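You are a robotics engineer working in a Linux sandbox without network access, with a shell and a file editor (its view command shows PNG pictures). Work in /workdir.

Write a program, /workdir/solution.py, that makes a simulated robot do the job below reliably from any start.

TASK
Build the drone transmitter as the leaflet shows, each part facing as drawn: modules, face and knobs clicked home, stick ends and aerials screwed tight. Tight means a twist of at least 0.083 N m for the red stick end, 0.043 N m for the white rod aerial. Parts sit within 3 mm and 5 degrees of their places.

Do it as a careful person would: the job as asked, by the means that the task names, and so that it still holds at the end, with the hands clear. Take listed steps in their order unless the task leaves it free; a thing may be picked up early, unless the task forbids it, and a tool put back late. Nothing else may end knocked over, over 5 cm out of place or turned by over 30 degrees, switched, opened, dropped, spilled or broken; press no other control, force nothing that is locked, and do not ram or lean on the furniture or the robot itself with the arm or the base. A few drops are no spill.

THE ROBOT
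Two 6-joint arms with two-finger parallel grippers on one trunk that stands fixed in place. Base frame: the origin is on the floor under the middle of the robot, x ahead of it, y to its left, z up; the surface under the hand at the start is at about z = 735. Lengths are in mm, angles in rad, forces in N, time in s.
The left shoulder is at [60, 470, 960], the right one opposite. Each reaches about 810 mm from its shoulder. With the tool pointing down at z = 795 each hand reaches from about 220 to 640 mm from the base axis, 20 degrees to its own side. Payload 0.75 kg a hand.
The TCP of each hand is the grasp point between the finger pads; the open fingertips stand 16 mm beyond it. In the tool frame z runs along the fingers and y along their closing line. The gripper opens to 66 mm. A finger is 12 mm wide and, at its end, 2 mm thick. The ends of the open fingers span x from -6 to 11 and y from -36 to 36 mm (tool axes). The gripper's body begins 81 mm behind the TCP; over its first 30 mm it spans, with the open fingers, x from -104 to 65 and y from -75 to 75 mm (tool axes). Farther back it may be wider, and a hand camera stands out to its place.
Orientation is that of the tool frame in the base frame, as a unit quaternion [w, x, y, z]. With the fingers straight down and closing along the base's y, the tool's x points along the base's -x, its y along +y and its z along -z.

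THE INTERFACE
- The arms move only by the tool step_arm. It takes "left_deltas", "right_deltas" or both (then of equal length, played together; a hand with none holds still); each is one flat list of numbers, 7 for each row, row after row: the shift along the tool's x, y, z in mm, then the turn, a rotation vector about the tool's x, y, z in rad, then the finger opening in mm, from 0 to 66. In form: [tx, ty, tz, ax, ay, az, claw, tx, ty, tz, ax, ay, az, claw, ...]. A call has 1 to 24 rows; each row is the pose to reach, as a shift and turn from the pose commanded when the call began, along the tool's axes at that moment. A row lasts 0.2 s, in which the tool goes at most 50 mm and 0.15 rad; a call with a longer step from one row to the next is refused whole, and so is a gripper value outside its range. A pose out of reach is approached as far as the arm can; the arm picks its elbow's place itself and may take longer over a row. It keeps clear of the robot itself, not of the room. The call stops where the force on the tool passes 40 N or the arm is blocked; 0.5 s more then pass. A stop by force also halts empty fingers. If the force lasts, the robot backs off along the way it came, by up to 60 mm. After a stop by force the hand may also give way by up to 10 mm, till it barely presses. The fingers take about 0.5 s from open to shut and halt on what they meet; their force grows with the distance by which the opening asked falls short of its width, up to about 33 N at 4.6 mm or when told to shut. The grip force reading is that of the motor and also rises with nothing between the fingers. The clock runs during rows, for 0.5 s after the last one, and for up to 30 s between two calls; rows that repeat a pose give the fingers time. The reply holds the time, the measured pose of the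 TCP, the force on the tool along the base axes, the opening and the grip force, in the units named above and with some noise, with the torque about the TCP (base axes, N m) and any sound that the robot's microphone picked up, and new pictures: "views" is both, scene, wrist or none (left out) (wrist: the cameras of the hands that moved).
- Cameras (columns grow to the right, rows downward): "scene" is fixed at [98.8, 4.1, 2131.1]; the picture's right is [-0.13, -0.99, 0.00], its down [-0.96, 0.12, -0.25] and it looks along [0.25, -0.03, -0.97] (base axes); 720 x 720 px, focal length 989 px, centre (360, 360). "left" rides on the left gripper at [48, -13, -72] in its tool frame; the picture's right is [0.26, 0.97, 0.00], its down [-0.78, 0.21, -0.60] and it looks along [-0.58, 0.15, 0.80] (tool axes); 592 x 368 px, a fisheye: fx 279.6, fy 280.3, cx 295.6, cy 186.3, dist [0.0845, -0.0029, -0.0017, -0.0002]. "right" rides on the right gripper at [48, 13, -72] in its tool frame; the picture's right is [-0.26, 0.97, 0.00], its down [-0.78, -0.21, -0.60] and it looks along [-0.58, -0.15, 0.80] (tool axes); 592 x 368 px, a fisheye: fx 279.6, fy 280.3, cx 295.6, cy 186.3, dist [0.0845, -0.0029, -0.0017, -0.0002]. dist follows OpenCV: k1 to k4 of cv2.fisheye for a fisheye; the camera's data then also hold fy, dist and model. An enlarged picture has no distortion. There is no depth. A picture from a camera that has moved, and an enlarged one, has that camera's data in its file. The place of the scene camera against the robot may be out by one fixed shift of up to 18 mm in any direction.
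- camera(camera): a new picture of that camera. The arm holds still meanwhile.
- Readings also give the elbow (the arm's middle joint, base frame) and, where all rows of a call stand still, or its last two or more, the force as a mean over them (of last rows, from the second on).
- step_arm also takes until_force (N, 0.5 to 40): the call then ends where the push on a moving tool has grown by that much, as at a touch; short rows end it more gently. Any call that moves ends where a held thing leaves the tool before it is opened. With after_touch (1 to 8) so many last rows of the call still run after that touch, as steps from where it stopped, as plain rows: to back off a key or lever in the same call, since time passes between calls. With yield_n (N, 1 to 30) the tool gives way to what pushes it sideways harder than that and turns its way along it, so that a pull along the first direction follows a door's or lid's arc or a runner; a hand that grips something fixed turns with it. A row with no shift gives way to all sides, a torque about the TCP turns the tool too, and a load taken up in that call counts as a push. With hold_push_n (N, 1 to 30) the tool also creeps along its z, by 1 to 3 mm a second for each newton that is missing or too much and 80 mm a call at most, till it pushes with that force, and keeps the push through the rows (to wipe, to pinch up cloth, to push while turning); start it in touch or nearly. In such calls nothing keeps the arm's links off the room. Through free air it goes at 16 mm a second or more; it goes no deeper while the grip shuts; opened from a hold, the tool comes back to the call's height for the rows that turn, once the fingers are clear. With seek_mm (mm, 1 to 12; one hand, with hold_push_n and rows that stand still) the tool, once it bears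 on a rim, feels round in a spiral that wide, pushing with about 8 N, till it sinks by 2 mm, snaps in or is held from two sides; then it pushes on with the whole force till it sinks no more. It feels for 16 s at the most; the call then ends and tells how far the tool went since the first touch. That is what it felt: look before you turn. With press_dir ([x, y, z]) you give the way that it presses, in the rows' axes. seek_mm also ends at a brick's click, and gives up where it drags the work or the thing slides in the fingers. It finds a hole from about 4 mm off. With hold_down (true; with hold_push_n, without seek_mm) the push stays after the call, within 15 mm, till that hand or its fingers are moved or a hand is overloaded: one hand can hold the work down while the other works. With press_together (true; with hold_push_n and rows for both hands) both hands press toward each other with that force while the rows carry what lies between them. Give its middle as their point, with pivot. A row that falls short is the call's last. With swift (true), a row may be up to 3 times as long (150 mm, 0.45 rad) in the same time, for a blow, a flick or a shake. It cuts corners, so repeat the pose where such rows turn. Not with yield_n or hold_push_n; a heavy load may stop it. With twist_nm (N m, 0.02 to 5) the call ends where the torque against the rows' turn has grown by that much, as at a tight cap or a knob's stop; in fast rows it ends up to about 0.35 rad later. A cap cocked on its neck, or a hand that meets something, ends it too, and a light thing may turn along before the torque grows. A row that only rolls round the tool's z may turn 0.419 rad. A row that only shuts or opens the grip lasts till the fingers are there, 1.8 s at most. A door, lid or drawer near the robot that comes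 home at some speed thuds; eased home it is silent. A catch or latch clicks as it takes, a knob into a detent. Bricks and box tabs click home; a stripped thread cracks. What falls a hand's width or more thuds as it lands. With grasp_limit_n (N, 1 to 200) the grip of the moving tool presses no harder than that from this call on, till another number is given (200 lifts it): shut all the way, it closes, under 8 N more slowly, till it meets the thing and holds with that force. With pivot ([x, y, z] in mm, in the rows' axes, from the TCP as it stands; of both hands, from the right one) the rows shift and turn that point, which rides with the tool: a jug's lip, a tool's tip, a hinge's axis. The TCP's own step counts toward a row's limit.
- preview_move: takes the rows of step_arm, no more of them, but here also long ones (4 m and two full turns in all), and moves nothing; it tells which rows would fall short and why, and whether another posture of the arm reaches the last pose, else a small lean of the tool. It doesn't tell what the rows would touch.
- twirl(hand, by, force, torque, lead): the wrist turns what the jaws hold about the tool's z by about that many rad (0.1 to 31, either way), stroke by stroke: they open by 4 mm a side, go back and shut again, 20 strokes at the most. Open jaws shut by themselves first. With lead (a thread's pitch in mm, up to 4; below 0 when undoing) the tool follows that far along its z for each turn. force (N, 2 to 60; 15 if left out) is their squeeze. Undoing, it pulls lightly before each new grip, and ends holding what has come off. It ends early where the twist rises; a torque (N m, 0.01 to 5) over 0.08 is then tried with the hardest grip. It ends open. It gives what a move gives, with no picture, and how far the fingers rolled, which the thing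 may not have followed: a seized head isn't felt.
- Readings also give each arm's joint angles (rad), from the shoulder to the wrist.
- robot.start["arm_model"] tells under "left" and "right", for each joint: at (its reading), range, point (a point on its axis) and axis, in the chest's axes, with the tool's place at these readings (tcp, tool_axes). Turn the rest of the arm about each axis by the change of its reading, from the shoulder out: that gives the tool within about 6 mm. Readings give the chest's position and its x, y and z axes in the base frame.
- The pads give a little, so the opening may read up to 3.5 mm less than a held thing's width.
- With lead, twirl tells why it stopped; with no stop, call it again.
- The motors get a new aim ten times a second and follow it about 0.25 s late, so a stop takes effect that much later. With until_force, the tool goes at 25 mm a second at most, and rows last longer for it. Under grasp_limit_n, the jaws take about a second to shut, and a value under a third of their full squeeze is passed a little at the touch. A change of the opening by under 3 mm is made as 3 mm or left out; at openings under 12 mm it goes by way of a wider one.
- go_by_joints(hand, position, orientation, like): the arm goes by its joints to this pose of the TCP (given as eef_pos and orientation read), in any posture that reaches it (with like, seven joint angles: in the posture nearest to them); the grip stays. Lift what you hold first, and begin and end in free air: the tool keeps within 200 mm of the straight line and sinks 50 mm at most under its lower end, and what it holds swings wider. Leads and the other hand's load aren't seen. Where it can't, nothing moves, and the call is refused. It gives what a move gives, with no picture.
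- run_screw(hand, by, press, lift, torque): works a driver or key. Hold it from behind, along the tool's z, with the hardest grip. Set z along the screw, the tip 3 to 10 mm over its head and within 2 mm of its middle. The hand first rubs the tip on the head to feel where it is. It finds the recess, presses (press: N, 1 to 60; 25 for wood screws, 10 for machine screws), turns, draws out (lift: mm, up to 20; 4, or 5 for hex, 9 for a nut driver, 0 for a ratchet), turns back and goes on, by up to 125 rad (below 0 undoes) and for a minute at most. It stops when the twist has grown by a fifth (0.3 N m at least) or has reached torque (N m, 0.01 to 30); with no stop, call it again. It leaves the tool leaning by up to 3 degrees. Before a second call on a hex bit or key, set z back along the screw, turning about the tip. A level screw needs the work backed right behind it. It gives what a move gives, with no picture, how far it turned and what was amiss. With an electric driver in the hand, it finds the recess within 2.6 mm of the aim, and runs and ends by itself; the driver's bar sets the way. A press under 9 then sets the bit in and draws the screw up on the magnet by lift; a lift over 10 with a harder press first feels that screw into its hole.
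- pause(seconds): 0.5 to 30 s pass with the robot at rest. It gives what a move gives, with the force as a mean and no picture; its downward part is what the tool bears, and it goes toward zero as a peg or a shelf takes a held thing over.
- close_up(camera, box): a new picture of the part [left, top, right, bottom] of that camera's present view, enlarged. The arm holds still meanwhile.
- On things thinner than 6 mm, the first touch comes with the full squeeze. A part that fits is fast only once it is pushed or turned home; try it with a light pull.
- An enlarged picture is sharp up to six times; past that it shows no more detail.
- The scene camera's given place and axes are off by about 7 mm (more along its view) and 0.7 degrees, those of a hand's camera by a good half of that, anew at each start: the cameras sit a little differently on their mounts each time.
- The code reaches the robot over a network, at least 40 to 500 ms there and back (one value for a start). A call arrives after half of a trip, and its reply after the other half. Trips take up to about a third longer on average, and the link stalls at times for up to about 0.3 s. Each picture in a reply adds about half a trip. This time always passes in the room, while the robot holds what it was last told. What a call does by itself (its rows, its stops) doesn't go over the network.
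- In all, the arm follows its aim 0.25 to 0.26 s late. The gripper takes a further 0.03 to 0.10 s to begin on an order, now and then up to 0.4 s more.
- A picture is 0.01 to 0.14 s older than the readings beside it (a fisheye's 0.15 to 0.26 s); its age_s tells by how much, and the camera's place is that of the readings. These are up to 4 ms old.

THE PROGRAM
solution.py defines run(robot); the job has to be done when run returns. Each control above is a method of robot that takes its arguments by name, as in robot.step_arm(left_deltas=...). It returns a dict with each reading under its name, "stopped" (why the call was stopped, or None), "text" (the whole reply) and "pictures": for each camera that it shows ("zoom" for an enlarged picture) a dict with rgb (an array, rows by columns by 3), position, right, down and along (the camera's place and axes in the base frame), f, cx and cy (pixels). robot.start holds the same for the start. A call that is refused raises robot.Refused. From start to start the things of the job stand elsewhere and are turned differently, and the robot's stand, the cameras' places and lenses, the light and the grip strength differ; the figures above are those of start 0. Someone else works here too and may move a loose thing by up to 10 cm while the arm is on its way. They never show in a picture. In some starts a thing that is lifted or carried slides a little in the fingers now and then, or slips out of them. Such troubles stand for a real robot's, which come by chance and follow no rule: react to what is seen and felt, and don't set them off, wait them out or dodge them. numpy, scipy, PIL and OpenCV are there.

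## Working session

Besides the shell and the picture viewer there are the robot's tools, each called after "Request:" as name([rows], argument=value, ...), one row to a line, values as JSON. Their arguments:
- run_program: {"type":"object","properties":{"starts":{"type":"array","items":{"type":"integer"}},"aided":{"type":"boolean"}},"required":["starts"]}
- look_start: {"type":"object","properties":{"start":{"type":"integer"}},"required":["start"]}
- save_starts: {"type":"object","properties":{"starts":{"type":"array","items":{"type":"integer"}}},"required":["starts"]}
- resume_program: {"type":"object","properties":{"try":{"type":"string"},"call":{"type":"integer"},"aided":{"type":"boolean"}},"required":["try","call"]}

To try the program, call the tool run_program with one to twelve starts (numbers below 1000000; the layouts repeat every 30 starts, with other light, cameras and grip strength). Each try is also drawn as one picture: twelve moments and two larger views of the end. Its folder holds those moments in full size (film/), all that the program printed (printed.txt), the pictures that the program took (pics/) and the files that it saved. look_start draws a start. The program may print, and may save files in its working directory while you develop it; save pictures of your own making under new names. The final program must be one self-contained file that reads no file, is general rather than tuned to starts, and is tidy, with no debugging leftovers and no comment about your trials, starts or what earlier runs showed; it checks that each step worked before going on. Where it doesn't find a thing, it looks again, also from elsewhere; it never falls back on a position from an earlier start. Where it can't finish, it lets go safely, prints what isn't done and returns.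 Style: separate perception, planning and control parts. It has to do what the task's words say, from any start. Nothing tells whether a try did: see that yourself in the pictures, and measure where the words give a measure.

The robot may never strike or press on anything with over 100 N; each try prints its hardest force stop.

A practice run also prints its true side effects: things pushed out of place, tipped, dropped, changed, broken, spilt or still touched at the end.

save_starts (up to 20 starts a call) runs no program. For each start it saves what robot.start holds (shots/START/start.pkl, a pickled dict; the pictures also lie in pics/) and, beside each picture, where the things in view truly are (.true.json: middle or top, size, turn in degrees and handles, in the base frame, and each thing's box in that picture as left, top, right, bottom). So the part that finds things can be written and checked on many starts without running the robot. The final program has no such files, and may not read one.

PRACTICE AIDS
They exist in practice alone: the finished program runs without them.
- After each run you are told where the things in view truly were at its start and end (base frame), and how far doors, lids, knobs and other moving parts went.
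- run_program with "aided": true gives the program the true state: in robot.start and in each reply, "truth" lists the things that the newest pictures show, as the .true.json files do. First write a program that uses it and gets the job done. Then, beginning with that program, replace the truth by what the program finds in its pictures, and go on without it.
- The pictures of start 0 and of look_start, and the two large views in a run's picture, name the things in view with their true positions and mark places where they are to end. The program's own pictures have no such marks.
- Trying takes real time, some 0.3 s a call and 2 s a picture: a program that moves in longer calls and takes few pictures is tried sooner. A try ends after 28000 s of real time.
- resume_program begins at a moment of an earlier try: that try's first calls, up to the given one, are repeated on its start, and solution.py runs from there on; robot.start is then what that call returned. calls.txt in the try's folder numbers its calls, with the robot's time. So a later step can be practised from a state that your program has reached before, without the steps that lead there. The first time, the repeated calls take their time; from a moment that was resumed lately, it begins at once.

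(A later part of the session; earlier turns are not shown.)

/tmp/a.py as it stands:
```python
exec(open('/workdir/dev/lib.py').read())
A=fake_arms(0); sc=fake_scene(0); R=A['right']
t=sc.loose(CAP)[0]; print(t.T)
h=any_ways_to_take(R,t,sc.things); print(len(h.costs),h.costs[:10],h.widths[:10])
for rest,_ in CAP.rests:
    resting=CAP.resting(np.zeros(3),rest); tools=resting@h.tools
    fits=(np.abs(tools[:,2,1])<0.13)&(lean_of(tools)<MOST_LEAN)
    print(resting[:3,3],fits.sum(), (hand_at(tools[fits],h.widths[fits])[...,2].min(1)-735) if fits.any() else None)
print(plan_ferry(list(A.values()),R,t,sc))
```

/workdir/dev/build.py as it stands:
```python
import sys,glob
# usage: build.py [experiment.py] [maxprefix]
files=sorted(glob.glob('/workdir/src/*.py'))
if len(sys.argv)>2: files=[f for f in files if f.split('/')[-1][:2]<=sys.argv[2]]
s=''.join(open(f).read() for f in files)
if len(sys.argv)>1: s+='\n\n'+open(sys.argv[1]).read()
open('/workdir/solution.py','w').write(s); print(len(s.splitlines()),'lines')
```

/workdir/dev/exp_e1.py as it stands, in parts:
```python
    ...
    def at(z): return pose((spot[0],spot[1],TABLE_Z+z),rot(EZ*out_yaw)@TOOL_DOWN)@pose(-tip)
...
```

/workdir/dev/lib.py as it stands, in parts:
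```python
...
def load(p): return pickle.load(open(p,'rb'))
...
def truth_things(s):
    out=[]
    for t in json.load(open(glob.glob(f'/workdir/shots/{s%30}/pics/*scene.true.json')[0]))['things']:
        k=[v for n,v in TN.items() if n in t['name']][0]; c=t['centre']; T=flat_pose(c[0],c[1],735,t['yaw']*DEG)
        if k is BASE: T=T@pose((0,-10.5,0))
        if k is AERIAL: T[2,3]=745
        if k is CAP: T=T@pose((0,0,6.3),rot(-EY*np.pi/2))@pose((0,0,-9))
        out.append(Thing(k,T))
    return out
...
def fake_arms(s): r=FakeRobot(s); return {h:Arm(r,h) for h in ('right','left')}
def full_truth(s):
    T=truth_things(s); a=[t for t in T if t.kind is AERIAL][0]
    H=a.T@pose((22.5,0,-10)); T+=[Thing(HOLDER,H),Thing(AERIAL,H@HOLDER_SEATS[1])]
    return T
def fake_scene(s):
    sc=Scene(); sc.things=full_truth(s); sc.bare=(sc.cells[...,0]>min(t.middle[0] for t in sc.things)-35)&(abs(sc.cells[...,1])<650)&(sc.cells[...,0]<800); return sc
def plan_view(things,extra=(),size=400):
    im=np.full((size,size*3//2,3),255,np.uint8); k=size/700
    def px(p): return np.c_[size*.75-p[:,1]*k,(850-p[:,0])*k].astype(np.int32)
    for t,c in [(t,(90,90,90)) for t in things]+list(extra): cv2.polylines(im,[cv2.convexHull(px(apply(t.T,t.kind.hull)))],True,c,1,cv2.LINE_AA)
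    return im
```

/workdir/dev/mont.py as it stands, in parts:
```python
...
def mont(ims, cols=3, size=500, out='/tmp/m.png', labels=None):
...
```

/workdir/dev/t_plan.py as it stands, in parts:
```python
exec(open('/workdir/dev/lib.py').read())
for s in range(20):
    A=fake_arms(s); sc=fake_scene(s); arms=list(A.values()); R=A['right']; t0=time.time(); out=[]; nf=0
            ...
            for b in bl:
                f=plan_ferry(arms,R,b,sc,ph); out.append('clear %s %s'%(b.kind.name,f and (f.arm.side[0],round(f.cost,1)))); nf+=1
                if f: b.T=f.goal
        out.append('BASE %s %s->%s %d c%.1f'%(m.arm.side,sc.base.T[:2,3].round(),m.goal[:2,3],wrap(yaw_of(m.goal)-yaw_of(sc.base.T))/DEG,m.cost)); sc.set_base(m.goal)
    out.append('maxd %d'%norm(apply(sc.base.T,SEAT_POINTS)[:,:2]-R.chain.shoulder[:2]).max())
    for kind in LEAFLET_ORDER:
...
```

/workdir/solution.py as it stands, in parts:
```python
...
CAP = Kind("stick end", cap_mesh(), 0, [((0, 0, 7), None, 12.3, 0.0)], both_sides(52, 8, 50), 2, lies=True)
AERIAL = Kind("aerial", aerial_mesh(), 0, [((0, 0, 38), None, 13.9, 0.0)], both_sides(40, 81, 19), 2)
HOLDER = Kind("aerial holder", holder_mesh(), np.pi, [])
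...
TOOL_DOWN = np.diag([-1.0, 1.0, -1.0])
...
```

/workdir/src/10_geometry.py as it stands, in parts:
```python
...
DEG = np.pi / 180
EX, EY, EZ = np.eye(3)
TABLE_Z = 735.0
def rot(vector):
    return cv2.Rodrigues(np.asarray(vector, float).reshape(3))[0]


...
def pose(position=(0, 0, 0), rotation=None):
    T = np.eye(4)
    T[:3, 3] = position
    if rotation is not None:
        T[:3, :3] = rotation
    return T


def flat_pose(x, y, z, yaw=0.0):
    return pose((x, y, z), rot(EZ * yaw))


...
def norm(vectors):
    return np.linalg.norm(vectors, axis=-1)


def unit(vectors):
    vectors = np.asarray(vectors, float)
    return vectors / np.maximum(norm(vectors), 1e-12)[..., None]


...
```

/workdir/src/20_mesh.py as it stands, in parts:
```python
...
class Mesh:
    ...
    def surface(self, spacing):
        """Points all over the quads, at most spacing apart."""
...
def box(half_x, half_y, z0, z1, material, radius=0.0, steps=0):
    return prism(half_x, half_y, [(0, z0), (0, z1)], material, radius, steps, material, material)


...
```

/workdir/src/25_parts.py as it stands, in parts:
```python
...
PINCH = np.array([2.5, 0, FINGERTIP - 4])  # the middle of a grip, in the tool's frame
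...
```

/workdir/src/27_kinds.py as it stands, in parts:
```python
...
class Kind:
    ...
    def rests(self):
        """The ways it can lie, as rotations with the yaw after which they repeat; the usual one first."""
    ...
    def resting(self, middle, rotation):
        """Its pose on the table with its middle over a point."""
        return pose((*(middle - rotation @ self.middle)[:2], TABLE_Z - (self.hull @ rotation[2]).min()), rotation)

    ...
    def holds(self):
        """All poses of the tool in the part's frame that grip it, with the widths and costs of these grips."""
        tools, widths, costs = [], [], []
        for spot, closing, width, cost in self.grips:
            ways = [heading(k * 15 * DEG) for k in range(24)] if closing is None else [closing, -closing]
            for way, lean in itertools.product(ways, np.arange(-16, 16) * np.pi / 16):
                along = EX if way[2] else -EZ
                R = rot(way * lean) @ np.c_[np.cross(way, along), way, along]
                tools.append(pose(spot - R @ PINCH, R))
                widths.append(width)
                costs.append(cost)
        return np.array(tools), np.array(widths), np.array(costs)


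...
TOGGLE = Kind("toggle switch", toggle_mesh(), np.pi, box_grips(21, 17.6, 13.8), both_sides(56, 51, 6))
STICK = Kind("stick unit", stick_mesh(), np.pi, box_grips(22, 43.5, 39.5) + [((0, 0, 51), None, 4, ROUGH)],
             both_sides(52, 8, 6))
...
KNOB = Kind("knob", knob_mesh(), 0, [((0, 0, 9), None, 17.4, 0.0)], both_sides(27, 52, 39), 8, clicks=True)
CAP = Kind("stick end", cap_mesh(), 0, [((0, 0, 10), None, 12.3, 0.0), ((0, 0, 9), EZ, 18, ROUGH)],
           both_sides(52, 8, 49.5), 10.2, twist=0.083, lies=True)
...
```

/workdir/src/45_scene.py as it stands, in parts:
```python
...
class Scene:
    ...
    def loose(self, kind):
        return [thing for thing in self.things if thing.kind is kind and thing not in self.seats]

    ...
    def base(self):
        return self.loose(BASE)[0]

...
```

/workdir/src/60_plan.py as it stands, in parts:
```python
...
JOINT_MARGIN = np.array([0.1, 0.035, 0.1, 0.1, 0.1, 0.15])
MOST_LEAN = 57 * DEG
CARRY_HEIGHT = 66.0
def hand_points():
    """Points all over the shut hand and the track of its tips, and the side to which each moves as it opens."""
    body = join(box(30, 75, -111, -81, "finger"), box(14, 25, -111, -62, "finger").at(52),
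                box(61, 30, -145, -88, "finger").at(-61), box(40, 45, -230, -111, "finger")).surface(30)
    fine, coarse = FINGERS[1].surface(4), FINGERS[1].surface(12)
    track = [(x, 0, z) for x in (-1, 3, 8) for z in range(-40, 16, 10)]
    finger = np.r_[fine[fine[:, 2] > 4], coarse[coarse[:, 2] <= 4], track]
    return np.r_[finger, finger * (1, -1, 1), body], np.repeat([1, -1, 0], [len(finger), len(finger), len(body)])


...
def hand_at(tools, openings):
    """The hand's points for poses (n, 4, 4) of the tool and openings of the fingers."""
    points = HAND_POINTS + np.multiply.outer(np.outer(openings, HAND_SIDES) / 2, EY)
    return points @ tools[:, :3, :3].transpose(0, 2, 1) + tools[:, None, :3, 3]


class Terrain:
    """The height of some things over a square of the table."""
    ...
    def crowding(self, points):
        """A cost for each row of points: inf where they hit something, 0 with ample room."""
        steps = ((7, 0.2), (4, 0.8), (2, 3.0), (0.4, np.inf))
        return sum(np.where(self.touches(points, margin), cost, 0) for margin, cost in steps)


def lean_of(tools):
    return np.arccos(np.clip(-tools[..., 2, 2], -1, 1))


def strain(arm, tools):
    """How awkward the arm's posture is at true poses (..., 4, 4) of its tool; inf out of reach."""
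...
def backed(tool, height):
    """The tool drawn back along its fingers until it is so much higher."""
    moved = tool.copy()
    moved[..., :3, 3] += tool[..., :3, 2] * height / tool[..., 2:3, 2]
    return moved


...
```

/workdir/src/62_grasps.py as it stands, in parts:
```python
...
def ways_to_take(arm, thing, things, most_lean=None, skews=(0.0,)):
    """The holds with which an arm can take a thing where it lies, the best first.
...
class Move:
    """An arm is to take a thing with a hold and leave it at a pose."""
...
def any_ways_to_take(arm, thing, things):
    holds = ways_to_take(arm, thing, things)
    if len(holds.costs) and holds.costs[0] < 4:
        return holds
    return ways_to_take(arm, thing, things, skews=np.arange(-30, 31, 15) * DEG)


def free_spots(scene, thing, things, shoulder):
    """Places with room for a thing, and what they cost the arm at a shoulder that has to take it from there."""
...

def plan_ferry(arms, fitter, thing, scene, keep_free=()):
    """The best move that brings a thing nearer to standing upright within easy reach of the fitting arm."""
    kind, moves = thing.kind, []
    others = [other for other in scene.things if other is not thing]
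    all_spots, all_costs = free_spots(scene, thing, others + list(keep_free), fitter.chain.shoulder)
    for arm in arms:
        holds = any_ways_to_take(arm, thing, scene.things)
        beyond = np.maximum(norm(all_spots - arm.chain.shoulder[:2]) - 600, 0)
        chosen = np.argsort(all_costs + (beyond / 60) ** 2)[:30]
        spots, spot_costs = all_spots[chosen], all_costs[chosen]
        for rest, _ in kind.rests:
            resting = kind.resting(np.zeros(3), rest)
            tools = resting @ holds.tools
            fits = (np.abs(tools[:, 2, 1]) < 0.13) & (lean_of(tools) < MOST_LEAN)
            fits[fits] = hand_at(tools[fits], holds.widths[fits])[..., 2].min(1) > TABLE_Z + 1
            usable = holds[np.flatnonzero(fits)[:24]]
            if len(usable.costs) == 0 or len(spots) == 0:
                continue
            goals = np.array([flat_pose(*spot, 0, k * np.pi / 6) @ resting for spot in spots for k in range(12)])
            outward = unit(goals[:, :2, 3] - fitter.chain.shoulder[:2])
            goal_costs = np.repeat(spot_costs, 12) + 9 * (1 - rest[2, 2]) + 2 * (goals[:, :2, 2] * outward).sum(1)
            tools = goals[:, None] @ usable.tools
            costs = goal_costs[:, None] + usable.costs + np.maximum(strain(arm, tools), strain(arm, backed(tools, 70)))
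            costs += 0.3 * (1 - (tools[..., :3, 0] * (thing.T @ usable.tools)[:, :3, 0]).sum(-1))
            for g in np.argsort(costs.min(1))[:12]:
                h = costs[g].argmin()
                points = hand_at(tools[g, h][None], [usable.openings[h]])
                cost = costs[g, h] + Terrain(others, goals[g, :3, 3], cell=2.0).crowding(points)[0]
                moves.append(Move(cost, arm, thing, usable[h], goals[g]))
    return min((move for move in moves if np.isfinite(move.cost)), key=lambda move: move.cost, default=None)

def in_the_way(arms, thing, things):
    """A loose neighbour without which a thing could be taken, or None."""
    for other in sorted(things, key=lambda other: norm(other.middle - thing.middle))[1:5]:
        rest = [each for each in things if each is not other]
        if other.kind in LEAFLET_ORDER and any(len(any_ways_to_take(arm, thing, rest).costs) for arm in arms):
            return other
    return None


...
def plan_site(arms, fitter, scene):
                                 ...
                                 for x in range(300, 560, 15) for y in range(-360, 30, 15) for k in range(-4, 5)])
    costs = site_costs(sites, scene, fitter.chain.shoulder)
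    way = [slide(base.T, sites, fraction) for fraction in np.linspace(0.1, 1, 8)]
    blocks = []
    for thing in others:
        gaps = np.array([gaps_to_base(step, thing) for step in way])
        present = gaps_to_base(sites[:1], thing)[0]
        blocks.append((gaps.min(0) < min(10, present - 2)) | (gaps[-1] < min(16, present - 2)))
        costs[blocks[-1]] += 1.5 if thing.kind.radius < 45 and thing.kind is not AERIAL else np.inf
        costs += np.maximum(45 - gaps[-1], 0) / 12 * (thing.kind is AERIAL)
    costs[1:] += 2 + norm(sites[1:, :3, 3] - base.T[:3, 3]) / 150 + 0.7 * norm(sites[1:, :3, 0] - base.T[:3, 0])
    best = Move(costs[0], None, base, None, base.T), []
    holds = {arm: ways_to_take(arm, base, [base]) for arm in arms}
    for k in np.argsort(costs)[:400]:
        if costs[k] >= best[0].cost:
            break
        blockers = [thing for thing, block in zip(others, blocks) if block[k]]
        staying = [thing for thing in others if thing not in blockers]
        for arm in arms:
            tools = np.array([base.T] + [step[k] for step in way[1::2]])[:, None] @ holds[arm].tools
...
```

```bash
cd /workdir; python3 - <<'E'
p='src/60_plan.py'; s=open(p).read()
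s=s.replace("box(61, 30, -145, -88, \"finger\").at(-61), box(40, 45, -230, -111, \"finger\")).surface(30)",
 "box(52, 30, -111, -83, \"finger\").at(-52), box(61, 30, -150, -111, \"finger\").at(-61),\n                box(40, 45, -230, -111, \"finger\")).surface(30)")
s=s.replace("MOST_LEAN = 57 * DEG","MOST_LEAN = 55 * DEG")
open(p,'w').write(s)
p='src/27_kinds.py'; s=open(p).read()
s=s.replace("np.arange(-16, 16) * np.pi / 16","np.arange(-180, 180, 10) * DEG")
open(p,'w').write(s)
E
python3 /tmp/a.py | tail -8; timeout 550 python3 dev/t_plan.py 2>&1 | sed 's/ module//g; s/ switch//g; s/stick end/cap/g; s/stick unit/stick/g' | cut -c1-420
```

```text
 [   0.      0.07   -1.   -203.02]
 [   1.      0.      0.    741.3 ]
 [   0.      0.      0.      1.  ]]
58 [0.01 0.09 0.13 0.35 0.72 0.77 1.08 1.51 1.57 1.59] [12.3 12.3 12.3 12.3 12.3 12.3 12.3 12.3 12.3 12.3]
[ -9.     0.   741.15] 0 None
[  0.   0. 735.] 0 None
[  0.   0. 753.] 2 [-12.52 -12.52]
None
0 7.0 ferries 13 clear knob ('r', np.float64(0.6)); BASE right [557. -79.]->[ 480. -360.] -60 c7.0; maxd 523; cap ferry0 r 21.1; cap ferry1 r 18.1; cap ferry2 r 18.1; cap ferry3 r 18.1
1 5.6 ferries 11 BASE right [ 519. -124.]->[ 420. -180.] 14 c3.6; maxd 527; cap ferry0 r 21.7; cap ferry1 r 18.2; cap ferry2 r 18.2; cap ferry3 r 18.2
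2 9.9 ferries 20 clear board ('l', np.float64(1.2)); clear motor ('r', np.float64(0.8)); clear cap ('r', np.float64(21.7)); clear cap ('r', np.float64(22.0)); BASE right [565.  21.]->[ 375. -165.] 29 c12.0; maxd 498; cap ferry0 r 18.2; cap ferry1 r 18.1; cap ferry2 r 18.1; cap ferry3 r 18.1; cap ferry0 r 18.1; cap ferry1 r 18.1; cap ferry2 r 18.1; cap ferry3 r 18.1
3 21.3 ferries 64 maxd 858; battery ferry1 r 1.0; battery ferry2 r 0.2; battery ferry3 r 0.2; board ferry1 r 1.0; board ferry2 r 0.2; board ferry3 r 0.2; radio ferry1 r 0.4; radio ferry2 r 0.4; radio ferry3 r 0.4; display ferry1 r 0.6; display ferry2 r 0.5; display ferry3 r 0.5; motor ferry1 r 0.3; motor ferry2 r 0.2; motor ferry3 r 0.2; motor ferry1 r 0.5; motor ferry2 r 0.2; motor ferry3 r 0.2; toggle ferry1 r 0.7;
4 5.4 ferries 12 clear motor ('r', np.float64(0.7)); BASE right [ 511. -138.]->[ 375. -180.] 0 c4.6; maxd 516; cap ferry0 r 20.8; cap ferry1 r 18.0; cap ferry2 r 18.0; cap ferry3 r 18.0; cap NO FERRY (None) blocked by toggle
5 4.7 ferries 12 clear radio ('r', np.float64(0.8)); BASE right [ 475. -121.]->[ 420. -210.] 0 c4.2; maxd 514; cap NO FERRY (None) blocked by motor; cap ferry0 l 21.7; cap ferry1 r 18.1; cap ferry2 r 18.1; cap ferry3 r 18.1
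6 5.4 ferries 13 BASE right [ 482. -122.]->[ 435. -195.] 30 c3.0; maxd 523; cap ferry0 r 21.7; cap ferry1 r 18.1; cap ferry2 r 18.1; cap ferry3 r 18.1
7 5.1 ferries 10 clear battery ('r', np.float64(1.8)); clear motor ('r', np.float64(0.5)); BASE right [471. -85.]->[ 330. -105.] 0 c9.5; maxd 534; cap NO FERRY (None) blocked by toggle
8 6.8 ferries 15 BASE right [511. -27.]->[ 375. -150.] 14 c4.0; maxd 519; cap ferry0 r 20.8; cap ferry1 r 18.0; cap ferry2 r 18.0; cap ferry3 r 18.0
9 5.6 ferries 14 clear battery ('r', np.float64(0.8)); BASE right [497. -89.]->[ 375. -165.] 0 c4.8; maxd 509; cap NO FERRY (None) blocked by battery; cap ferry0 l 20.9; cap ferry1 r 18.2; cap ferry2 r 18.1; cap ferry3 r 18.1
10 7.9 ferries 17 clear motor ('r', np.float64(0.6)); clear cap ('r', np.float64(21.3)); BASE right [510. -24.]->[ 375. -180.] 0 c6.6; maxd 515; stick ferry0 r 9.8; cap ferry0 r 18.1; cap ferry1 r 18.1; cap ferry2 r 18.1; cap ferry3 r 18.1
11 10.5 ferries 22 BASE right [582. -33.]->[ 540. -135.] 29 c60.0; maxd 644; board ferry0 l 9.3; stick fit 6.5; cap ferry0 r 24.8; cap ferry1 r 18.1; cap ferry2 r 18.1; cap ferry3 r 18.1; cap ferry1 r 0.1; cap ferry2 r 0.1; cap ferry3 r 0.1; aerial ferry1 r 0.1; aerial ferry2 r 0.1; aerial ferry3 r 0.1
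12 5.0 ferries 13 BASE right [ 446. -117.]->[ 420. -180.] 30 c3.4; maxd 524; display ferry0 l 8.8; cap NO FERRY (None) blocked by motor; cap ferry0 l 21.1; cap ferry1 r 18.1; cap ferry2 r 18.1; cap ferry3 r 18.1
13 5.0 ferries 9 clear board ('r', np.float64(0.9)); clear cap None; BASE right [ 457. -115.]->[ 375. -165.] 0 c5.8; maxd 523; cap NO FERRY (None) blocked by None; cap NO FERRY (None) blocked by motor
14 4.3 ferries 12 clear cap ('r', np.float64(3.4)); BASE right [469. -82.]->[ 390. -180.] 0 c4.5; maxd 517; cap ferry0 l 21.1; cap ferry1 r 18.3; cap ferry2 r 18.3; cap ferry3 r 18.3
15 5.0 ferries 10 clear board ('r', np.float64(1.1)); clear toggle ('r', np.float64(1.7)); BASE left [453.  48.]->[330. -15.] -14 c35.7; maxd 599; cap NO FERRY (None) blocked by motor; cap NO FERRY (None) blocked by knob
16 4.8 ferries 10 BASE right [362. -56.]->[ 360. -150.] 0 c3.2; maxd 518; cap NO FERRY (None) blocked by battery; cap NO FERRY (None) blocked by toggle
17 4.5 ferries 10 BASE right [564. -75.]->[ 390. -165.] 14 c3.8; maxd 519; cap NO FERRY (None) blocked by toggle
18 4.1 ferries 10 clear motor ('r', np.float64(0.5)); clear knob ('r', np.float64(0.8)); BASE left [597. -19.]->[ 390. -165.] -45 c7.7; maxd 515; cap NO FERRY (None) blocked by aerial
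19 6.7 ferries 14 clear cap None; BASE right [468. -86.]->[ 420. -210.] -14 c5.7; maxd 529; cap NO FERRY (None) blocked by None; cap ferry0 r 21.5; cap ferry1 r 18.1; cap ferry2 r 18.1; cap ferry3 r 18.1
```

```bash
cd /workdir; cat > /tmp/a.py <<'E'
exec(open('/workdir/dev/lib.py').read())
A=fake_arms(0); sc=fake_scene(0); R=A['right']
t=sc.loose(CAP)[0]
for yaw in (0,90,180):
  t.T=CAP.resting(np.array([400,-300,0]),rot(EZ*yaw*DEG)@CAP.rests[0][0])
  h=any_ways_to_take(R,t,[t]); P=t.T@h.tools
  print(yaw,sorted(set((int(round(l/DEG*np.sign(p[2,0]))),int(np.sign(p[:3,2]@t.T[:3,2])),round(c,1)) for l,p,c,w in zip(lean_of(P),P,h.costs,h.widths) if w<13 and c<9)))
for l in (30,40,50,-30,-40,-50):
  T=pose((0,0,0),rot(EY*l*DEG)@TOOL_DOWN); T[:3,3]=-T[:3,:3]@PINCH; p=hand_at(T[None],[27])[0]; print(l,T[2,0].round(2),p[:,2].min().round(1),HAND_POINTS[p[:,2].argmin()])
E
python3 /tmp/a.py | sed 's/np.float64//g'
```

```text
0 [(-40, -1, (2.7)), (-40, -1, (4.2)), (-30, -1, (1.8)), (-30, -1, (3.3)), (-20, -1, (1.4)), (-20, -1, (2.9)), (-10, -1, (1.1)), (-10, -1, (2.6)), (-10, 1, (0.1)), (-10, 1, (1.6)), (0, -1, (0.0)), (0, -1, (0.8)), (0, -1, (1.5)), (0, -1, (2.3)), (10, -1, (0.1)), (10, -1, (1.6)), (10, 1, (0.7)), (10, 1, (2.2)), (20, -1, (0.3)), (20, -1, (1.8)), (30, -1, (0.7)), (30, -1, (2.2)), (40, -1, (1.8)), (40, -1, (3.3))]
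90 [(-50, -1, (2.9)), (-50, -1, (4.4)), (-50, 1, (3.4)), (-50, 1, (4.9)), (-40, -1, (2.1)), (-40, -1, (3.6)), (-40, 1, (2.3)), (-40, 1, (3.8)), (-30, -1, (1.5)), (-30, -1, (3.0)), (-30, 1, (1.4)), (-30, 1, (2.9)), (-20, -1, (0.9)), (-20, -1, (2.4)), (-20, 1, (0.6)), (-20, 1, (2.1)), (-10, -1, (0.5)), (-10, -1, (2.0)), (-10, 1, (0.2)), (-10, 1, (1.7)), (0, -1, (0.0)), (0, -1, (0.3)), (0, -1, (1.5)), (0, -1, (1.8)), (10, -1, (0.1)), (10, -1, (1.6)), (10, 1, (0.2)), (10, 1, (1.7)), (20, -1, (0.4)), (20, -1, (1.9)), (20, 1, (0.5)), (20, 1, (2.0)), (30, -1, (0.8)), (30, -1, (2.3)), (30, 1, (1.0)), (30, 1, (2.5)), (40, -1, (1.4)), (40, -1, (2.9)), (40, 1, (1.7)), (40, 1, (3.2))]
180 [(-40, 1, (2.7)), (-40, 1, (4.2)), (-30, 1, (1.8)), (-30, 1, (3.3)), (-20, 1, (1.4)), (-20, 1, (2.9)), (-10, -1, (0.1)), (-10, -1, (1.6)), (-10, 1, (1.1)), (-10, 1, (2.6)), (0, -1, (0.0)), (0, -1, (0.8)), (0, -1, (1.5)), (0, -1, (2.3)), (10, -1, (0.7)), (10, -1, (2.2)), (10, 1, (0.1)), (10, 1, (1.6)), (20, 1, (0.3)), (20, 1, (1.8)), (30, 1, (0.7)), (30, 1, (2.2)), (40, 1, (1.7)), (40, 1, (3.2))]
30 0.5 -5.6 [-1.7  1.1 16. ]
40 0.64 -5.8 [-1.7  1.1 16. ]
50 0.77 -20.5 [-104.  -30.  -83.]
-30 -0.5 -6.3 [ 8.2  1.8 16. ]
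-40 -0.64 -6.7 [ 8.2  1.8 16. ]
-50 -0.77 -6.9 [ 8.2  1.8 16. ]
```

```bash
cd /workdir; python3 - <<'E'
p='dev/lib.py'; s=open(p).read()
s=s.replace("if k is CAP: T=T@pose((0,0,6.3),rot(-EY*np.pi/2))@pose((0,0,-9))","if k is CAP: T=CAP.resting(np.array(c),rot(EZ*(t['yaw']*DEG+np.pi))@CAP.rests[0][0])")
open(p,'w').write(s)
p='src/62_grasps.py'; s=open(p).read()
a=s.index("    best = Move(costs[0], None, base, None, base.T), []")
s=s[:a]+'''    best, made_way = Move(costs[0], None, base, None, base.T), []
    for arm in arms:
        holds = ways_to_take(arm, base, [base])[:40]
        hopeful = np.flatnonzero(costs < best.cost)
        at_goal = 0.4 * (holds.costs + strain(arm, sites[hopeful, None] @ holds.tools)).min(1, initial=np.inf)
        order = np.argsort(costs[hopeful] + at_goal)[:60]
        for k, least in zip(hopeful[order], (costs[hopeful] + at_goal)[order]):
            if least >= best.cost:
                break
            blockers = [thing for thing, block in zip(others, blocks) if block[k]]
            terrain = Terrain([thing for thing in others if thing not in blockers],
                              (base.middle + sites[k, :3, 3]) / 2, 400, 2.0)
            tools = np.array([base.T] + [step[k] for step in way[1::2]])[:, None] @ holds.tools
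            points = np.concatenate([hand_at(step, holds.openings) for step in tools], 1)
            totals = costs[k] + 0.4 * (holds.costs + strain(arm, tools).max(0)) + terrain.crowding(points)
            if totals.min() < best.cost:
                best, made_way = Move(totals.min(), arm, base, holds[totals.argmin()], sites[k]), blockers
    return (best, made_way) if best.arm else None
'''
open(p,'w').write(s)
p='dev/t_plan.py'; s=open(p).read()
s=s.replace("for s in range(20):","ims=[]\nfor s in map(int,sys.argv[1:]) if sys.argv[1:] else range(20):").replace("round(f.cost,1)","float(round(f.cost,1))")
s=s.replace("    out.append('maxd","    ims.append(plan_view(full_truth(s),[(t,(255,0,0)) for t in sc.things]))\n    out.append('maxd")
s+="mont(ims[:6],3,600)\n"
open(p,'w').write(s)
E
timeout 550 python3 dev/t_plan.py 3 11 15 0 7 2 2>&1 | sed 's/ module//g; s/ switch//g; s/stick end/cap/g; s/stick unit/stick/g' | cut -c1-420
```

```text
3 20.2 ferries 64 maxd 858; battery ferry1 r 1.0; battery ferry2 r 0.2; battery ferry3 r 0.2; board ferry1 r 1.0; board ferry2 r 0.2; board ferry3 r 0.2; radio ferry1 r 0.4; radio ferry2 r 0.4; radio ferry3 r 0.4; display ferry1 r 0.6; display ferry2 r 0.5; display ferry3 r 0.5; motor ferry1 r 0.3; motor ferry2 r 0.2; motor ferry3 r 0.2; motor ferry1 r 0.5; motor ferry2 r 0.2; motor ferry3 r 0.2; toggle ferry1 r 0.7;
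11 8.6 ferries 22 BASE right [582. -33.]->[ 540. -135.] 29 c59.8; maxd 644; board ferry0 l 9.3; stick fit 6.5; cap ferry1 r 7.1; cap ferry2 r 7.1; cap ferry3 r 7.1; cap ferry1 r 0.1; cap ferry2 r 0.1; cap ferry3 r 0.1; aerial ferry1 r 0.1; aerial ferry2 r 0.1; aerial ferry3 r 0.1
15 6.5 ferries 18 clear board ('r', 1.1); clear toggle ('r', 1.7); BASE left [453.  48.]->[330. -15.] -14 c35.7; maxd 599; cap ferry0 r 8.6; cap ferry1 r 7.2; cap ferry2 r 7.1; cap ferry3 r 7.1; cap ferry0 r 17.8; cap ferry1 r 7.1; cap ferry2 r 7.1; cap ferry3 r 7.1
0 4.9 ferries 13 clear knob ('r', 0.6); BASE right [557. -79.]->[ 480. -360.] -60 c7.0; maxd 523; cap ferry1 r 7.1; cap ferry2 r 7.1; cap ferry3 r 7.1
7 5.5 ferries 14 clear battery ('r', 1.8); clear motor ('r', 0.5); BASE right [471. -85.]->[ 330. -105.] 0 c9.5; maxd 534; cap ferry0 l 8.3; cap ferry1 l 7.8; cap ferry2 l 7.8; cap ferry3 l 7.8
2 6.2 ferries 20 clear board ('l', 1.2); clear motor ('r', 0.8); clear cap ('r', 8.6); clear cap ('r', 9.1); BASE right [565.  21.]->[ 375. -165.] 29 c12.0; maxd 498; cap ferry1 r 7.2; cap ferry2 r 7.2; cap ferry3 r 7.2; cap ferry1 r 7.1; cap ferry2 r 7.1; cap ferry3 r 7.1
```

View /tmp/m.png

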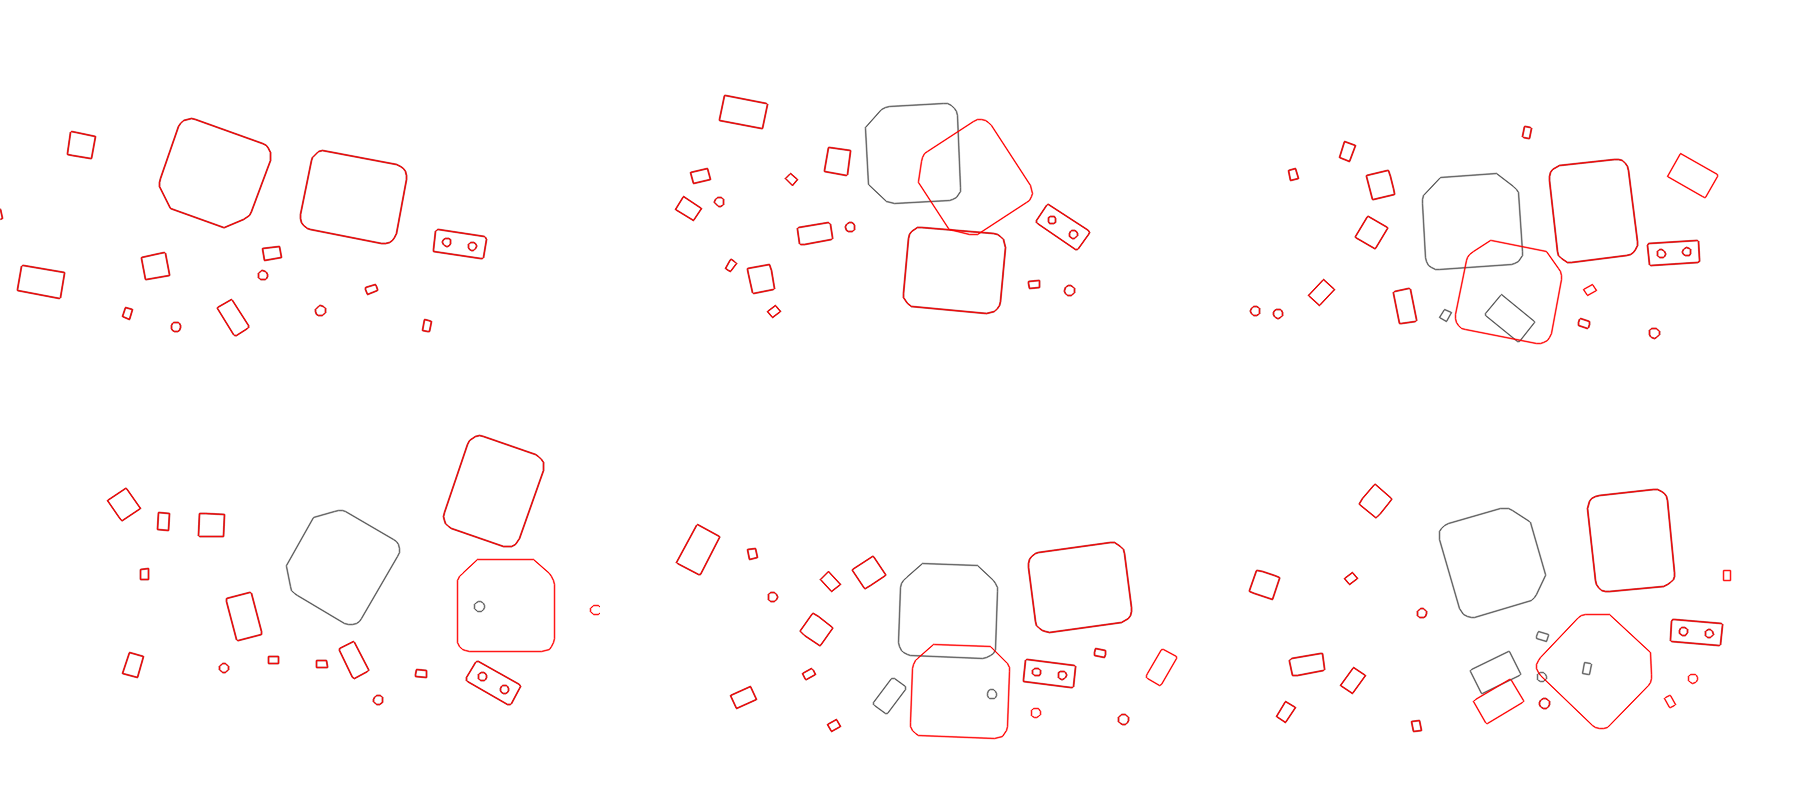

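```bash
cd /workdir; python3 - <<'E'
p='src/62_grasps.py'; s=open(p).read()
s=s.replace("costs[blocks[-1]] += 1.5 if thing.kind.radius < 45 and thing.kind is not AERIAL else np.inf","costs[blocks[-1]] += np.inf if thing.kind in (HOLDER, AERIAL) else 1.2 + thing.kind.radius / 40")
open(p,'w').write(s)
E
cat > /tmp/a.py <<'E'
exec(open('/workdir/dev/lib.py').read())
A=fake_arms(0); sc=fake_scene(0); R=A['right']
t=sc.loose(CAP)[0]; sc.things=[t]
t.T=CAP.resting(np.array([400,-300,0]),rot(EZ*200*DEG)@CAP.rests[0][0]); print(t.T)
h=any_ways_to_take(R,t,[t]); P=t.T@h.tools
print(sorted(set((int(round(l/DEG*np.sign(p[2,0]))),int(np.sign(p[:3,2]@t.T[:3,2])),float(round(c,1))) for l,p,c,w in zip(lean_of(P),P,h.costs,h.widths) if w<13 and l>.5)))
print(plan_ferry([R],R,t,sc))
E
python3 /tmp/a.py
```

```text
[[  -0.      0.34   -0.94  408.46]
 [  -0.     -0.94   -0.34 -296.92]
 [  -1.      0.      0.    741.15]
 [   0.      0.      0.      1.  ]]
[(30, 1, 0.7), (30, 1, 2.2), (40, 1, 2.3), (40, 1, 3.8)]
Move(cost=np.float64(7.057379590204846), arm=<__main__.Arm object at 0x7f89d758cad0>, thing=Thing(kind=Kind(name='stick end', mesh=<__main__.Mesh object at 0x7f89d7550b90>, period=0, grips=[((0, 0, 10), None, 12.3, 0.0), ((0, 0, 9), array([0., 0., 1.]), 18, 2.5)], seats=[array([[  1. ,   0. ,   0. , -52. ],
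       [  0. ,   1. ,   0. ,   8. ],
       [  0. ,   0. ,   1. ,  49.5],
       [  0. ,   0. ,   0. ,   1. ]]), array([[ 1. ,  0. ,  0. , 52. ],
       [ 0. ,  1. ,  0. ,  8. ],
       [ 0. ,  0. ,  1. , 49.5],
       [ 0. ,  0. ,  0. ,  1. ]])], depth=10.2, clicks=False, twist=0.083, lies=True), T=array([[  -0.  ,    0.34,   -0.94,  408.46],
       [  -0.  ,   -0.94,   -0.34, -296.92],
       [  -1.  ,    0.  ,    0.  ,  741.15],
       [   0.  ,    0.  ,    0.  ,    1.  ]])), hold=Holds(tools=array([[  0. ,  -0. ,   1. , -12. ],
       [ -0. ,  -1. ,  -0. ,  -0. ],
       [  1. ,   0. ,  -0. ,   7.5],
       [  0. ,   0. ,   0. ,   1. ]]), widths=np.float64(12.3), openings=np.float64(27.3), costs=np.float64(2.738022796186754e-06)), goal=array([[  -0.  ,    0.5 ,   -0.87,  410.29],
       [  -0.  ,   -0.87,   -0.5 , -293.  ],
       [  -1.  ,    0.  ,    0.  ,  741.15],
       [   0.  ,    0.  ,    0.  ,    1.  ]]))
```

```bash
cd /workdir; python3 - <<'E'
p='src/62_grasps.py'; s=open(p).read()
s=s.replace('''def plan_ferry(arms''','''def clear_of_table(resting, tools, widths, least):
    """Which holds of a resting thing have level fingers and a hand that stays so high above the table."""
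    tools = resting @ tools
    clear = (np.abs(tools[:, 2, 1]) < 0.13) & (lean_of(tools) < MOST_LEAN)
    clear[clear] = hand_at(tools[clear], widths[clear])[..., 2].min(1) > TABLE_Z + least
    return clear


def righting_costs(arm, kind, resting, goals):
    """What it will cost an arm to stand a thing up that is left at each of these goals."""
    if resting[2, 2] > 0.5:
        return 0.0
    tools, widths, _ = kind.holds
    both = clear_of_table(resting, tools, widths, -2) & clear_of_table(kind.resting(EZ, np.eye(3)), tools, widths, 1)
    return 9 + np.minimum(strain(arm, goals[:, None] @ tools[both]).min(1, initial=np.inf), 9)


def plan_ferry(arms''')
s=s.replace('''            tools = resting @ holds.tools
            fits = (np.abs(tools[:, 2, 1]) < 0.13) & (lean_of(tools) < MOST_LEAN)
            fits[fits] = hand_at(tools[fits], holds.widths[fits])[..., 2].min(1) > TABLE_Z + 1
            usable = holds[np.flatnonzero(fits)[:24]]
''','''            usable = holds[np.flatnonzero(clear_of_table(resting, holds.tools, holds.widths, 1))[:24]]
''')
s=s.replace('''            outward = unit(goals[:, :2, 3] - fitter.chain.shoulder[:2])
            goal_costs = np.repeat(spot_costs, 12) + 9 * (1 - rest[2, 2]) + 2 * (goals[:, :2, 2] * outward).sum(1)
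''','''            goal_costs = np.repeat(spot_costs, 12) + righting_costs(fitter, kind, resting, goals)
''')
open(p,'w').write(s)
E
timeout 570 python3 dev/t_plan.py 2>&1 | sed 's/ module//g; s/ switch//g; s/stick end/cap/g; s/stick unit/stick/g; s/clear /c:/g' | cut -c1-300
```

```text
0 5.3 ferries 13 c:knob ('r', 0.6); BASE right [557. -79.]->[ 480. -360.] -60 c7.0; maxd 523; cap ferry0 r 9.5; cap ferry1 r 9.4; cap ferry2 r 9.2; cap ferry3 r 4.6
1 4.8 ferries 11 BASE right [ 519. -124.]->[ 420. -180.] 14 c3.6; maxd 527; cap ferry0 r 9.7; cap ferry1 r 9.3; cap ferry2 r 9.3; cap ferry3 r 9.3
2 5.9 ferries 21 c:board ('r', 1.8); c:motor ('r', 0.4); c:cap ('r', 9.8); c:knob ('r', 0.7); c:cap ('r', 10.2); BASE left [565.  21.]->[ 375. -165.] 0 c12.3; maxd 508; cap ferry0 r 9.3; cap ferry1 r 9.3; cap ferry2 r 9.3; cap ferry3 r 9.3; cap ferry0 r 9.3; cap ferry1 r 9.3; cap ferry2 r 9.3; cap f
3 5.0 ferries 15 c:radio ('l', 1.5); c:face ('r', 1.3); c:cap ('r', 4.5); BASE left [554. 148.]->[ 375. -150.] -45 c12.5; maxd 520; board ferry0 l 8.9; cap ferry0 r 9.9; cap ferry1 r 9.4; cap ferry2 r 9.4; cap ferry3 r 9.4
4 3.9 ferries 12 c:motor ('r', 0.7); BASE right [ 511. -138.]->[ 375. -180.] 0 c4.5; maxd 516; cap ferry0 r 9.5; cap ferry1 r 2.9; cap ferry0 l 9.8; cap ferry1 r 3.0
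5 4.9 ferries 14 c:radio ('r', 0.8); BASE right [ 475. -121.]->[ 420. -210.] 0 c4.4; maxd 514; cap ferry0 l 9.7; cap ferry1 r 3.0; cap ferry0 l 11.9; cap ferry1 r 9.4; cap ferry2 r 9.4; cap ferry3 r 9.4
6 4.7 ferries 11 BASE right [ 482. -122.]->[ 435. -195.] 30 c3.0; maxd 523; cap ferry0 l 9.6; cap ferry1 l 3.1
7 5.4 ferries 14 c:battery ('r', 1.8); c:motor ('r', 0.5); BASE right [471. -85.]->[ 330. -105.] 0 c9.9; maxd 534; cap ferry0 l 10.5; cap ferry1 l 10.1; cap ferry2 l 10.1; cap ferry3 l 10.1
8 5.1 ferries 13 BASE right [511. -27.]->[ 375. -150.] 14 c4.0; maxd 519; cap ferry0 r 9.4; cap ferry1 r 2.9
9 5.3 ferries 14 c:battery ('r', 0.8); BASE right [497. -89.]->[ 375. -165.] 0 c5.3; maxd 509; cap ferry0 r 11.4; cap ferry1 r 4.8; cap ferry0 r 9.7; cap ferry1 l 2.9
10 5.4 ferries 14 c:motor ('r', 0.6); c:cap ('r', 10.0); BASE right [510. -24.]->[ 375. -180.] 0 c6.4; maxd 515; stick ferry0 r 9.8
11 5.3 ferries 14 c:face ('r', 1.2); c:cap ('r', 9.9); BASE right [582. -33.]->[ 390. -165.] 29 c9.7; maxd 514
12 5.1 ferries 15 BASE right [ 446. -117.]->[ 420. -180.] 30 c3.4; maxd 524; display ferry0 l 8.8; cap ferry0 r 10.2; cap ferry1 r 4.0; cap ferry0 l 10.1; cap ferry1 r 9.5; cap ferry2 r 9.5; cap ferry3 r 9.5
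13 5.8 ferries 14 c:knob ('r', 0.5); c:cap ('r', 9.4); BASE right [ 457. -115.]->[ 405. -195.] -14 c5.6; maxd 520; cap ferry0 r 9.6; cap ferry1 r 9.4; cap ferry2 r 9.2; cap ferry3 r 9.2
14 4.1 ferries 12 c:cap ('r', 3.4); BASE right [469. -82.]->[ 390. -180.] 0 c4.4; maxd 517; cap ferry0 r 9.7; cap ferry1 r 9.6; cap ferry2 r 9.6; cap ferry3 r 9.6
15 5.9 ferries 16 c:face ('r', 1.0); c:cap ('r', 9.7); BASE right [453.  48.]->[ 375. -135.] -45 c10.2; maxd 520; cap ferry0 r 9.3; cap ferry1 r 9.3; cap ferry2 r 9.3; cap ferry3 r 9.3; cap ferry0 r 23.9; cap ferry1 r 3.1
16 6.3 ferries 17 BASE right [362. -56.]->[ 360. -150.] 0 c3.2; maxd 518; cap ferry0 r 11.1; cap ferry1 r 9.2; cap ferry2 r 5.5; cap ferry0 l 9.9; cap ferry1 l 9.4; cap ferry2 l 9.4; cap ferry3 l 9.4
17 5.6 ferries 14 BASE right [564. -75.]->[ 390. -165.] 14 c3.8; maxd 519; cap ferry0 r 9.9; cap ferry1 r 9.6; cap ferry2 r 9.6; cap ferry3 r 9.6
18 5.1 ferries 14 c:motor ('r', 0.5); c:knob ('r', 0.8); BASE left [597. -19.]->[ 390. -165.] -45 c7.6; maxd 515; cap ferry0 r 9.7; cap ferry1 r 9.1; cap ferry2 r 9.1; cap ferry3 r 9.1
19 5.3 ferries 16 c:cap ('r', 9.7); BASE right [468. -86.]->[ 420. -210.] -14 c5.6; maxd 529; cap ferry0 r 9.3; cap ferry1 r 9.3; cap ferry2 r 9.3; cap ferry3 r 9.3; cap ferry0 r 11.5; cap ferry1 r 2.9
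```

```bash
cd /workdir; python3 - <<'E'
p='src/62_grasps.py'; s=open(p).read()
a=s.index("def righting_costs"); b=s.index("def in_the_way")
s=s[:a]+'''def best_holds_at(arm, goals, tools, openings, costs, terrain):
    """For each goal of a thing, which hold suits an arm best there, and its cost."""
    placed = goals[:, None] @ tools
    costs = costs + np.maximum(strain(arm, placed), strain(arm, backed(placed, 70)))
    rows, best = np.arange(len(goals)), costs.argmin(1)
    return best, costs[rows, best] + terrain.crowding(hand_at(placed[rows, best], openings[best]))


def righting_costs(arm, kind, resting, goals, terrain):
    """What it will cost an arm to stand a thing up that is left at each of these goals."""
    if resting[2, 2] > 0.5:
        return 0.0
    tools, widths, _ = kind.holds
    both = clear_of_table(resting, tools, widths, -2) & clear_of_table(kind.resting(EZ, np.eye(3)), tools, widths, 1)
    if not both.any():
        return 25.0
    return 9 + np.minimum(best_holds_at(arm, goals, tools[both], widths[both] + 15, 0, terrain)[1], 9)


def plan_ferry(arms, fitter, thing, scene, keep_free=()):
    """The best move that brings a thing nearer to standing upright within easy reach of the fitting arm."""
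    kind, moves = thing.kind, []
    others = [other for other in scene.things if other is not thing]
    terrain = Terrain(others, np.array([450.0, 0, TABLE_Z]), 750, 3.0)
    spots, spot_costs = free_spots(scene, thing, others + list(keep_free), fitter.chain.shoulder)
    for arm in arms:
        holds = any_ways_to_take(arm, thing, scene.things)
        beyond = np.maximum(norm(spots - arm.chain.shoulder[:2]) - 600, 0)
        chosen = np.argsort(spot_costs + (beyond / 60) ** 2)
        chosen = np.r_[chosen[:16], chosen[16:160:9]]
        for rest, _ in kind.rests:
            resting = kind.resting(np.zeros(3), rest)
            usable = holds[np.flatnonzero(clear_of_table(resting, holds.tools, holds.widths, 1))[:24]]
            if len(usable.costs) == 0 or len(chosen) == 0:
                continue
            goals = np.array([flat_pose(*spot, 0, k * np.pi / 6) @ resting for spot in spots[chosen] for k in range(12)])
            turning = 1 - ((goals[:, None] @ usable.tools)[..., :3, 0] * (thing.T @ usable.tools)[:, :3, 0]).sum(-1)
            best, costs = best_holds_at(arm, goals, usable.tools, usable.openings, usable.costs + 0.3 * turning, terrain)
            costs += np.repeat(spot_costs[chosen], 12) + righting_costs(fitter, kind, resting, goals, terrain)
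            moves.append(Move(costs.min(), arm, thing, usable[best[costs.argmin()]], goals[costs.argmin()]))
    return min((move for move in moves if np.isfinite(move.cost)), key=lambda move: move.cost, default=None)


'''+s[b:]
open(p,'w').write(s)
E
timeout 570 python3 dev/t_plan.py 2>&1 | sed 's/ module//g; s/ switch//g; s/stick end/cap/g; s/stick unit/stick/g; s/^\([0-9]* [0-9.]* ferries [0-9]*\).*maxd/\1/' | cut -c1-200
```

```text
0 5.6 ferries 11 523; cap ferry0 r 9.7; cap ferry1 r 2.6
1 5.2 ferries 9 527; cap ferry0 r 10.2; cap ferry1 r 2.7
2 7.1 ferries 16 508; cap ferry0 r 9.7; cap ferry1 r 2.6
3 6.1 ferries 13 520; board ferry0 l 8.9; cap ferry0 r 10.1; cap ferry1 r 2.9
4 4.9 ferries 12 516; cap ferry0 r 9.5; cap ferry1 r 2.9; cap ferry0 l 9.9; cap ferry1 r 3.0
5 5.0 ferries 12 514; cap ferry0 l 9.8; cap ferry1 r 2.7; cap ferry0 r 14.5; cap ferry1 r 2.9
6 5.6 ferries 11 523; cap ferry0 l 9.7; cap ferry1 r 2.9
7 6.0 ferries 12 534; cap ferry0 l 11.2; cap ferry1 l 3.3
8 5.6 ferries 13 519; cap ferry0 r 9.4; cap ferry1 r 2.9
9 6.3 ferries 14 509; cap ferry0 r 11.6; cap ferry1 r 2.7; cap ferry0 r 9.7; cap ferry1 l 2.9
10 6.0 ferries 14 515; stick ferry0 r 9.8
11 5.9 ferries 14 514
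12 5.2 ferries 13 524; display ferry0 l 8.8; cap ferry0 r 10.3; cap ferry1 r 2.7; cap ferry0 l 10.6; cap ferry1 l 2.8
13 5.6 ferries 12 520; cap ferry0 r 10.0; cap ferry1 l 2.7
14 4.5 ferries 10 517; cap ferry0 r 9.9; cap ferry1 l 2.9
15 6.3 ferries 14 520; cap ferry0 r 9.8; cap ferry1 r 3.1; cap ferry0 r 20.1; cap ferry1 r 2.9
16 6.2 ferries 14 518; cap ferry0 r 11.3; cap ferry1 r 2.6; cap ferry0 l 10.6; cap ferry1 r 3.5
17 5.4 ferries 12 519; cap ferry0 r 10.0; cap ferry1 r 2.9
18 4.9 ferries 11 515
19 5.5 ferries 14 529; cap ferry0 r 9.8; cap ferry1 r 3.0; cap ferry0 r 11.7; cap ferry1 r 2.6
```

```bash
cd /workdir
head -12 runs/012_start1/calls.txt | cut -c1-200; ls runs/012_start1/pics | head; du -sh runs; df -h /workdir | tail -1; python3 - <<'E'
import pickle
s=pickle.load(open('shots/0/start.pkl','rb')); print(s.keys()); print(s['text'][:600] if 'text' in s else '')
E
```

```text
1 2.7 s step_arm
2 4.7 s step_arm
3 4.9 s close_up
4 5.4 s close_up
5 7.0 s step_arm
6 7.3 s close_up
7 9.0 s step_arm
8 11.2 s step_arm
9 11.5 s close_up
10 12.9 s step_arm
11 13.9 s step_arm
12 14.9 s step_arm
000_left.json
000_left.png
000_right.json
000_right.png
000_scene.json
000_scene.png
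003_zoom.json
003_zoom.png
004_zoom.json
004_zoom.png
1.7G	runs
/dev/vda        252G  4.8G   77G   6% /
dict_keys(['stopped', 'text', 'time_s', 'left_eef_pos', 'left_orientation', 'left_contact_force', 'left_torque', 'left_finger_gap', 'left_grasp_force', 'left_joint angles', 'left_elbow', 'right_eef_pos', 'right_orientation', 'right_contact_force', 'right_torque', 'right_finger_gap', 'right_grasp_force', 'right_joint angles', 'right_elbow', 'chest position', 'chest axes', 'pictures', 'arm_model'])
time_s: 0.0
left_eef_pos: [349.7, 56.8, 1029.2]
left_orientation: [-0.004, 0.001, 1.0, 0.006]
left_contact_force: [0.6, -1.0, 0.5]
left_torque: [0.03, 0.0, -0.01]
left_finger_gap: 66.1
left_grasp_force: 0.2
left_joint angles: [0.958, 0.567, 0.0, 0.845, 0.0, 1.745, 0.956]
left_elbow: [181.0, 297.0, 1181.0]
right_eef_pos: [358.9, -296.4, 991.5]
right_orientation: [-0.004, -0.001, 1.0, -0.003]
right_contact_force: [-0.1, 0.0, 0.3]
right_torque: [-0.03, -0.02, -0.01]
right_finger_gap: 66.1
right_grasp_force: 0.0
right_joint angles: [0.527, -0.01, 0.0, 1.815, -0.002, 1.349, 0.524]
right_elbow: [109
```

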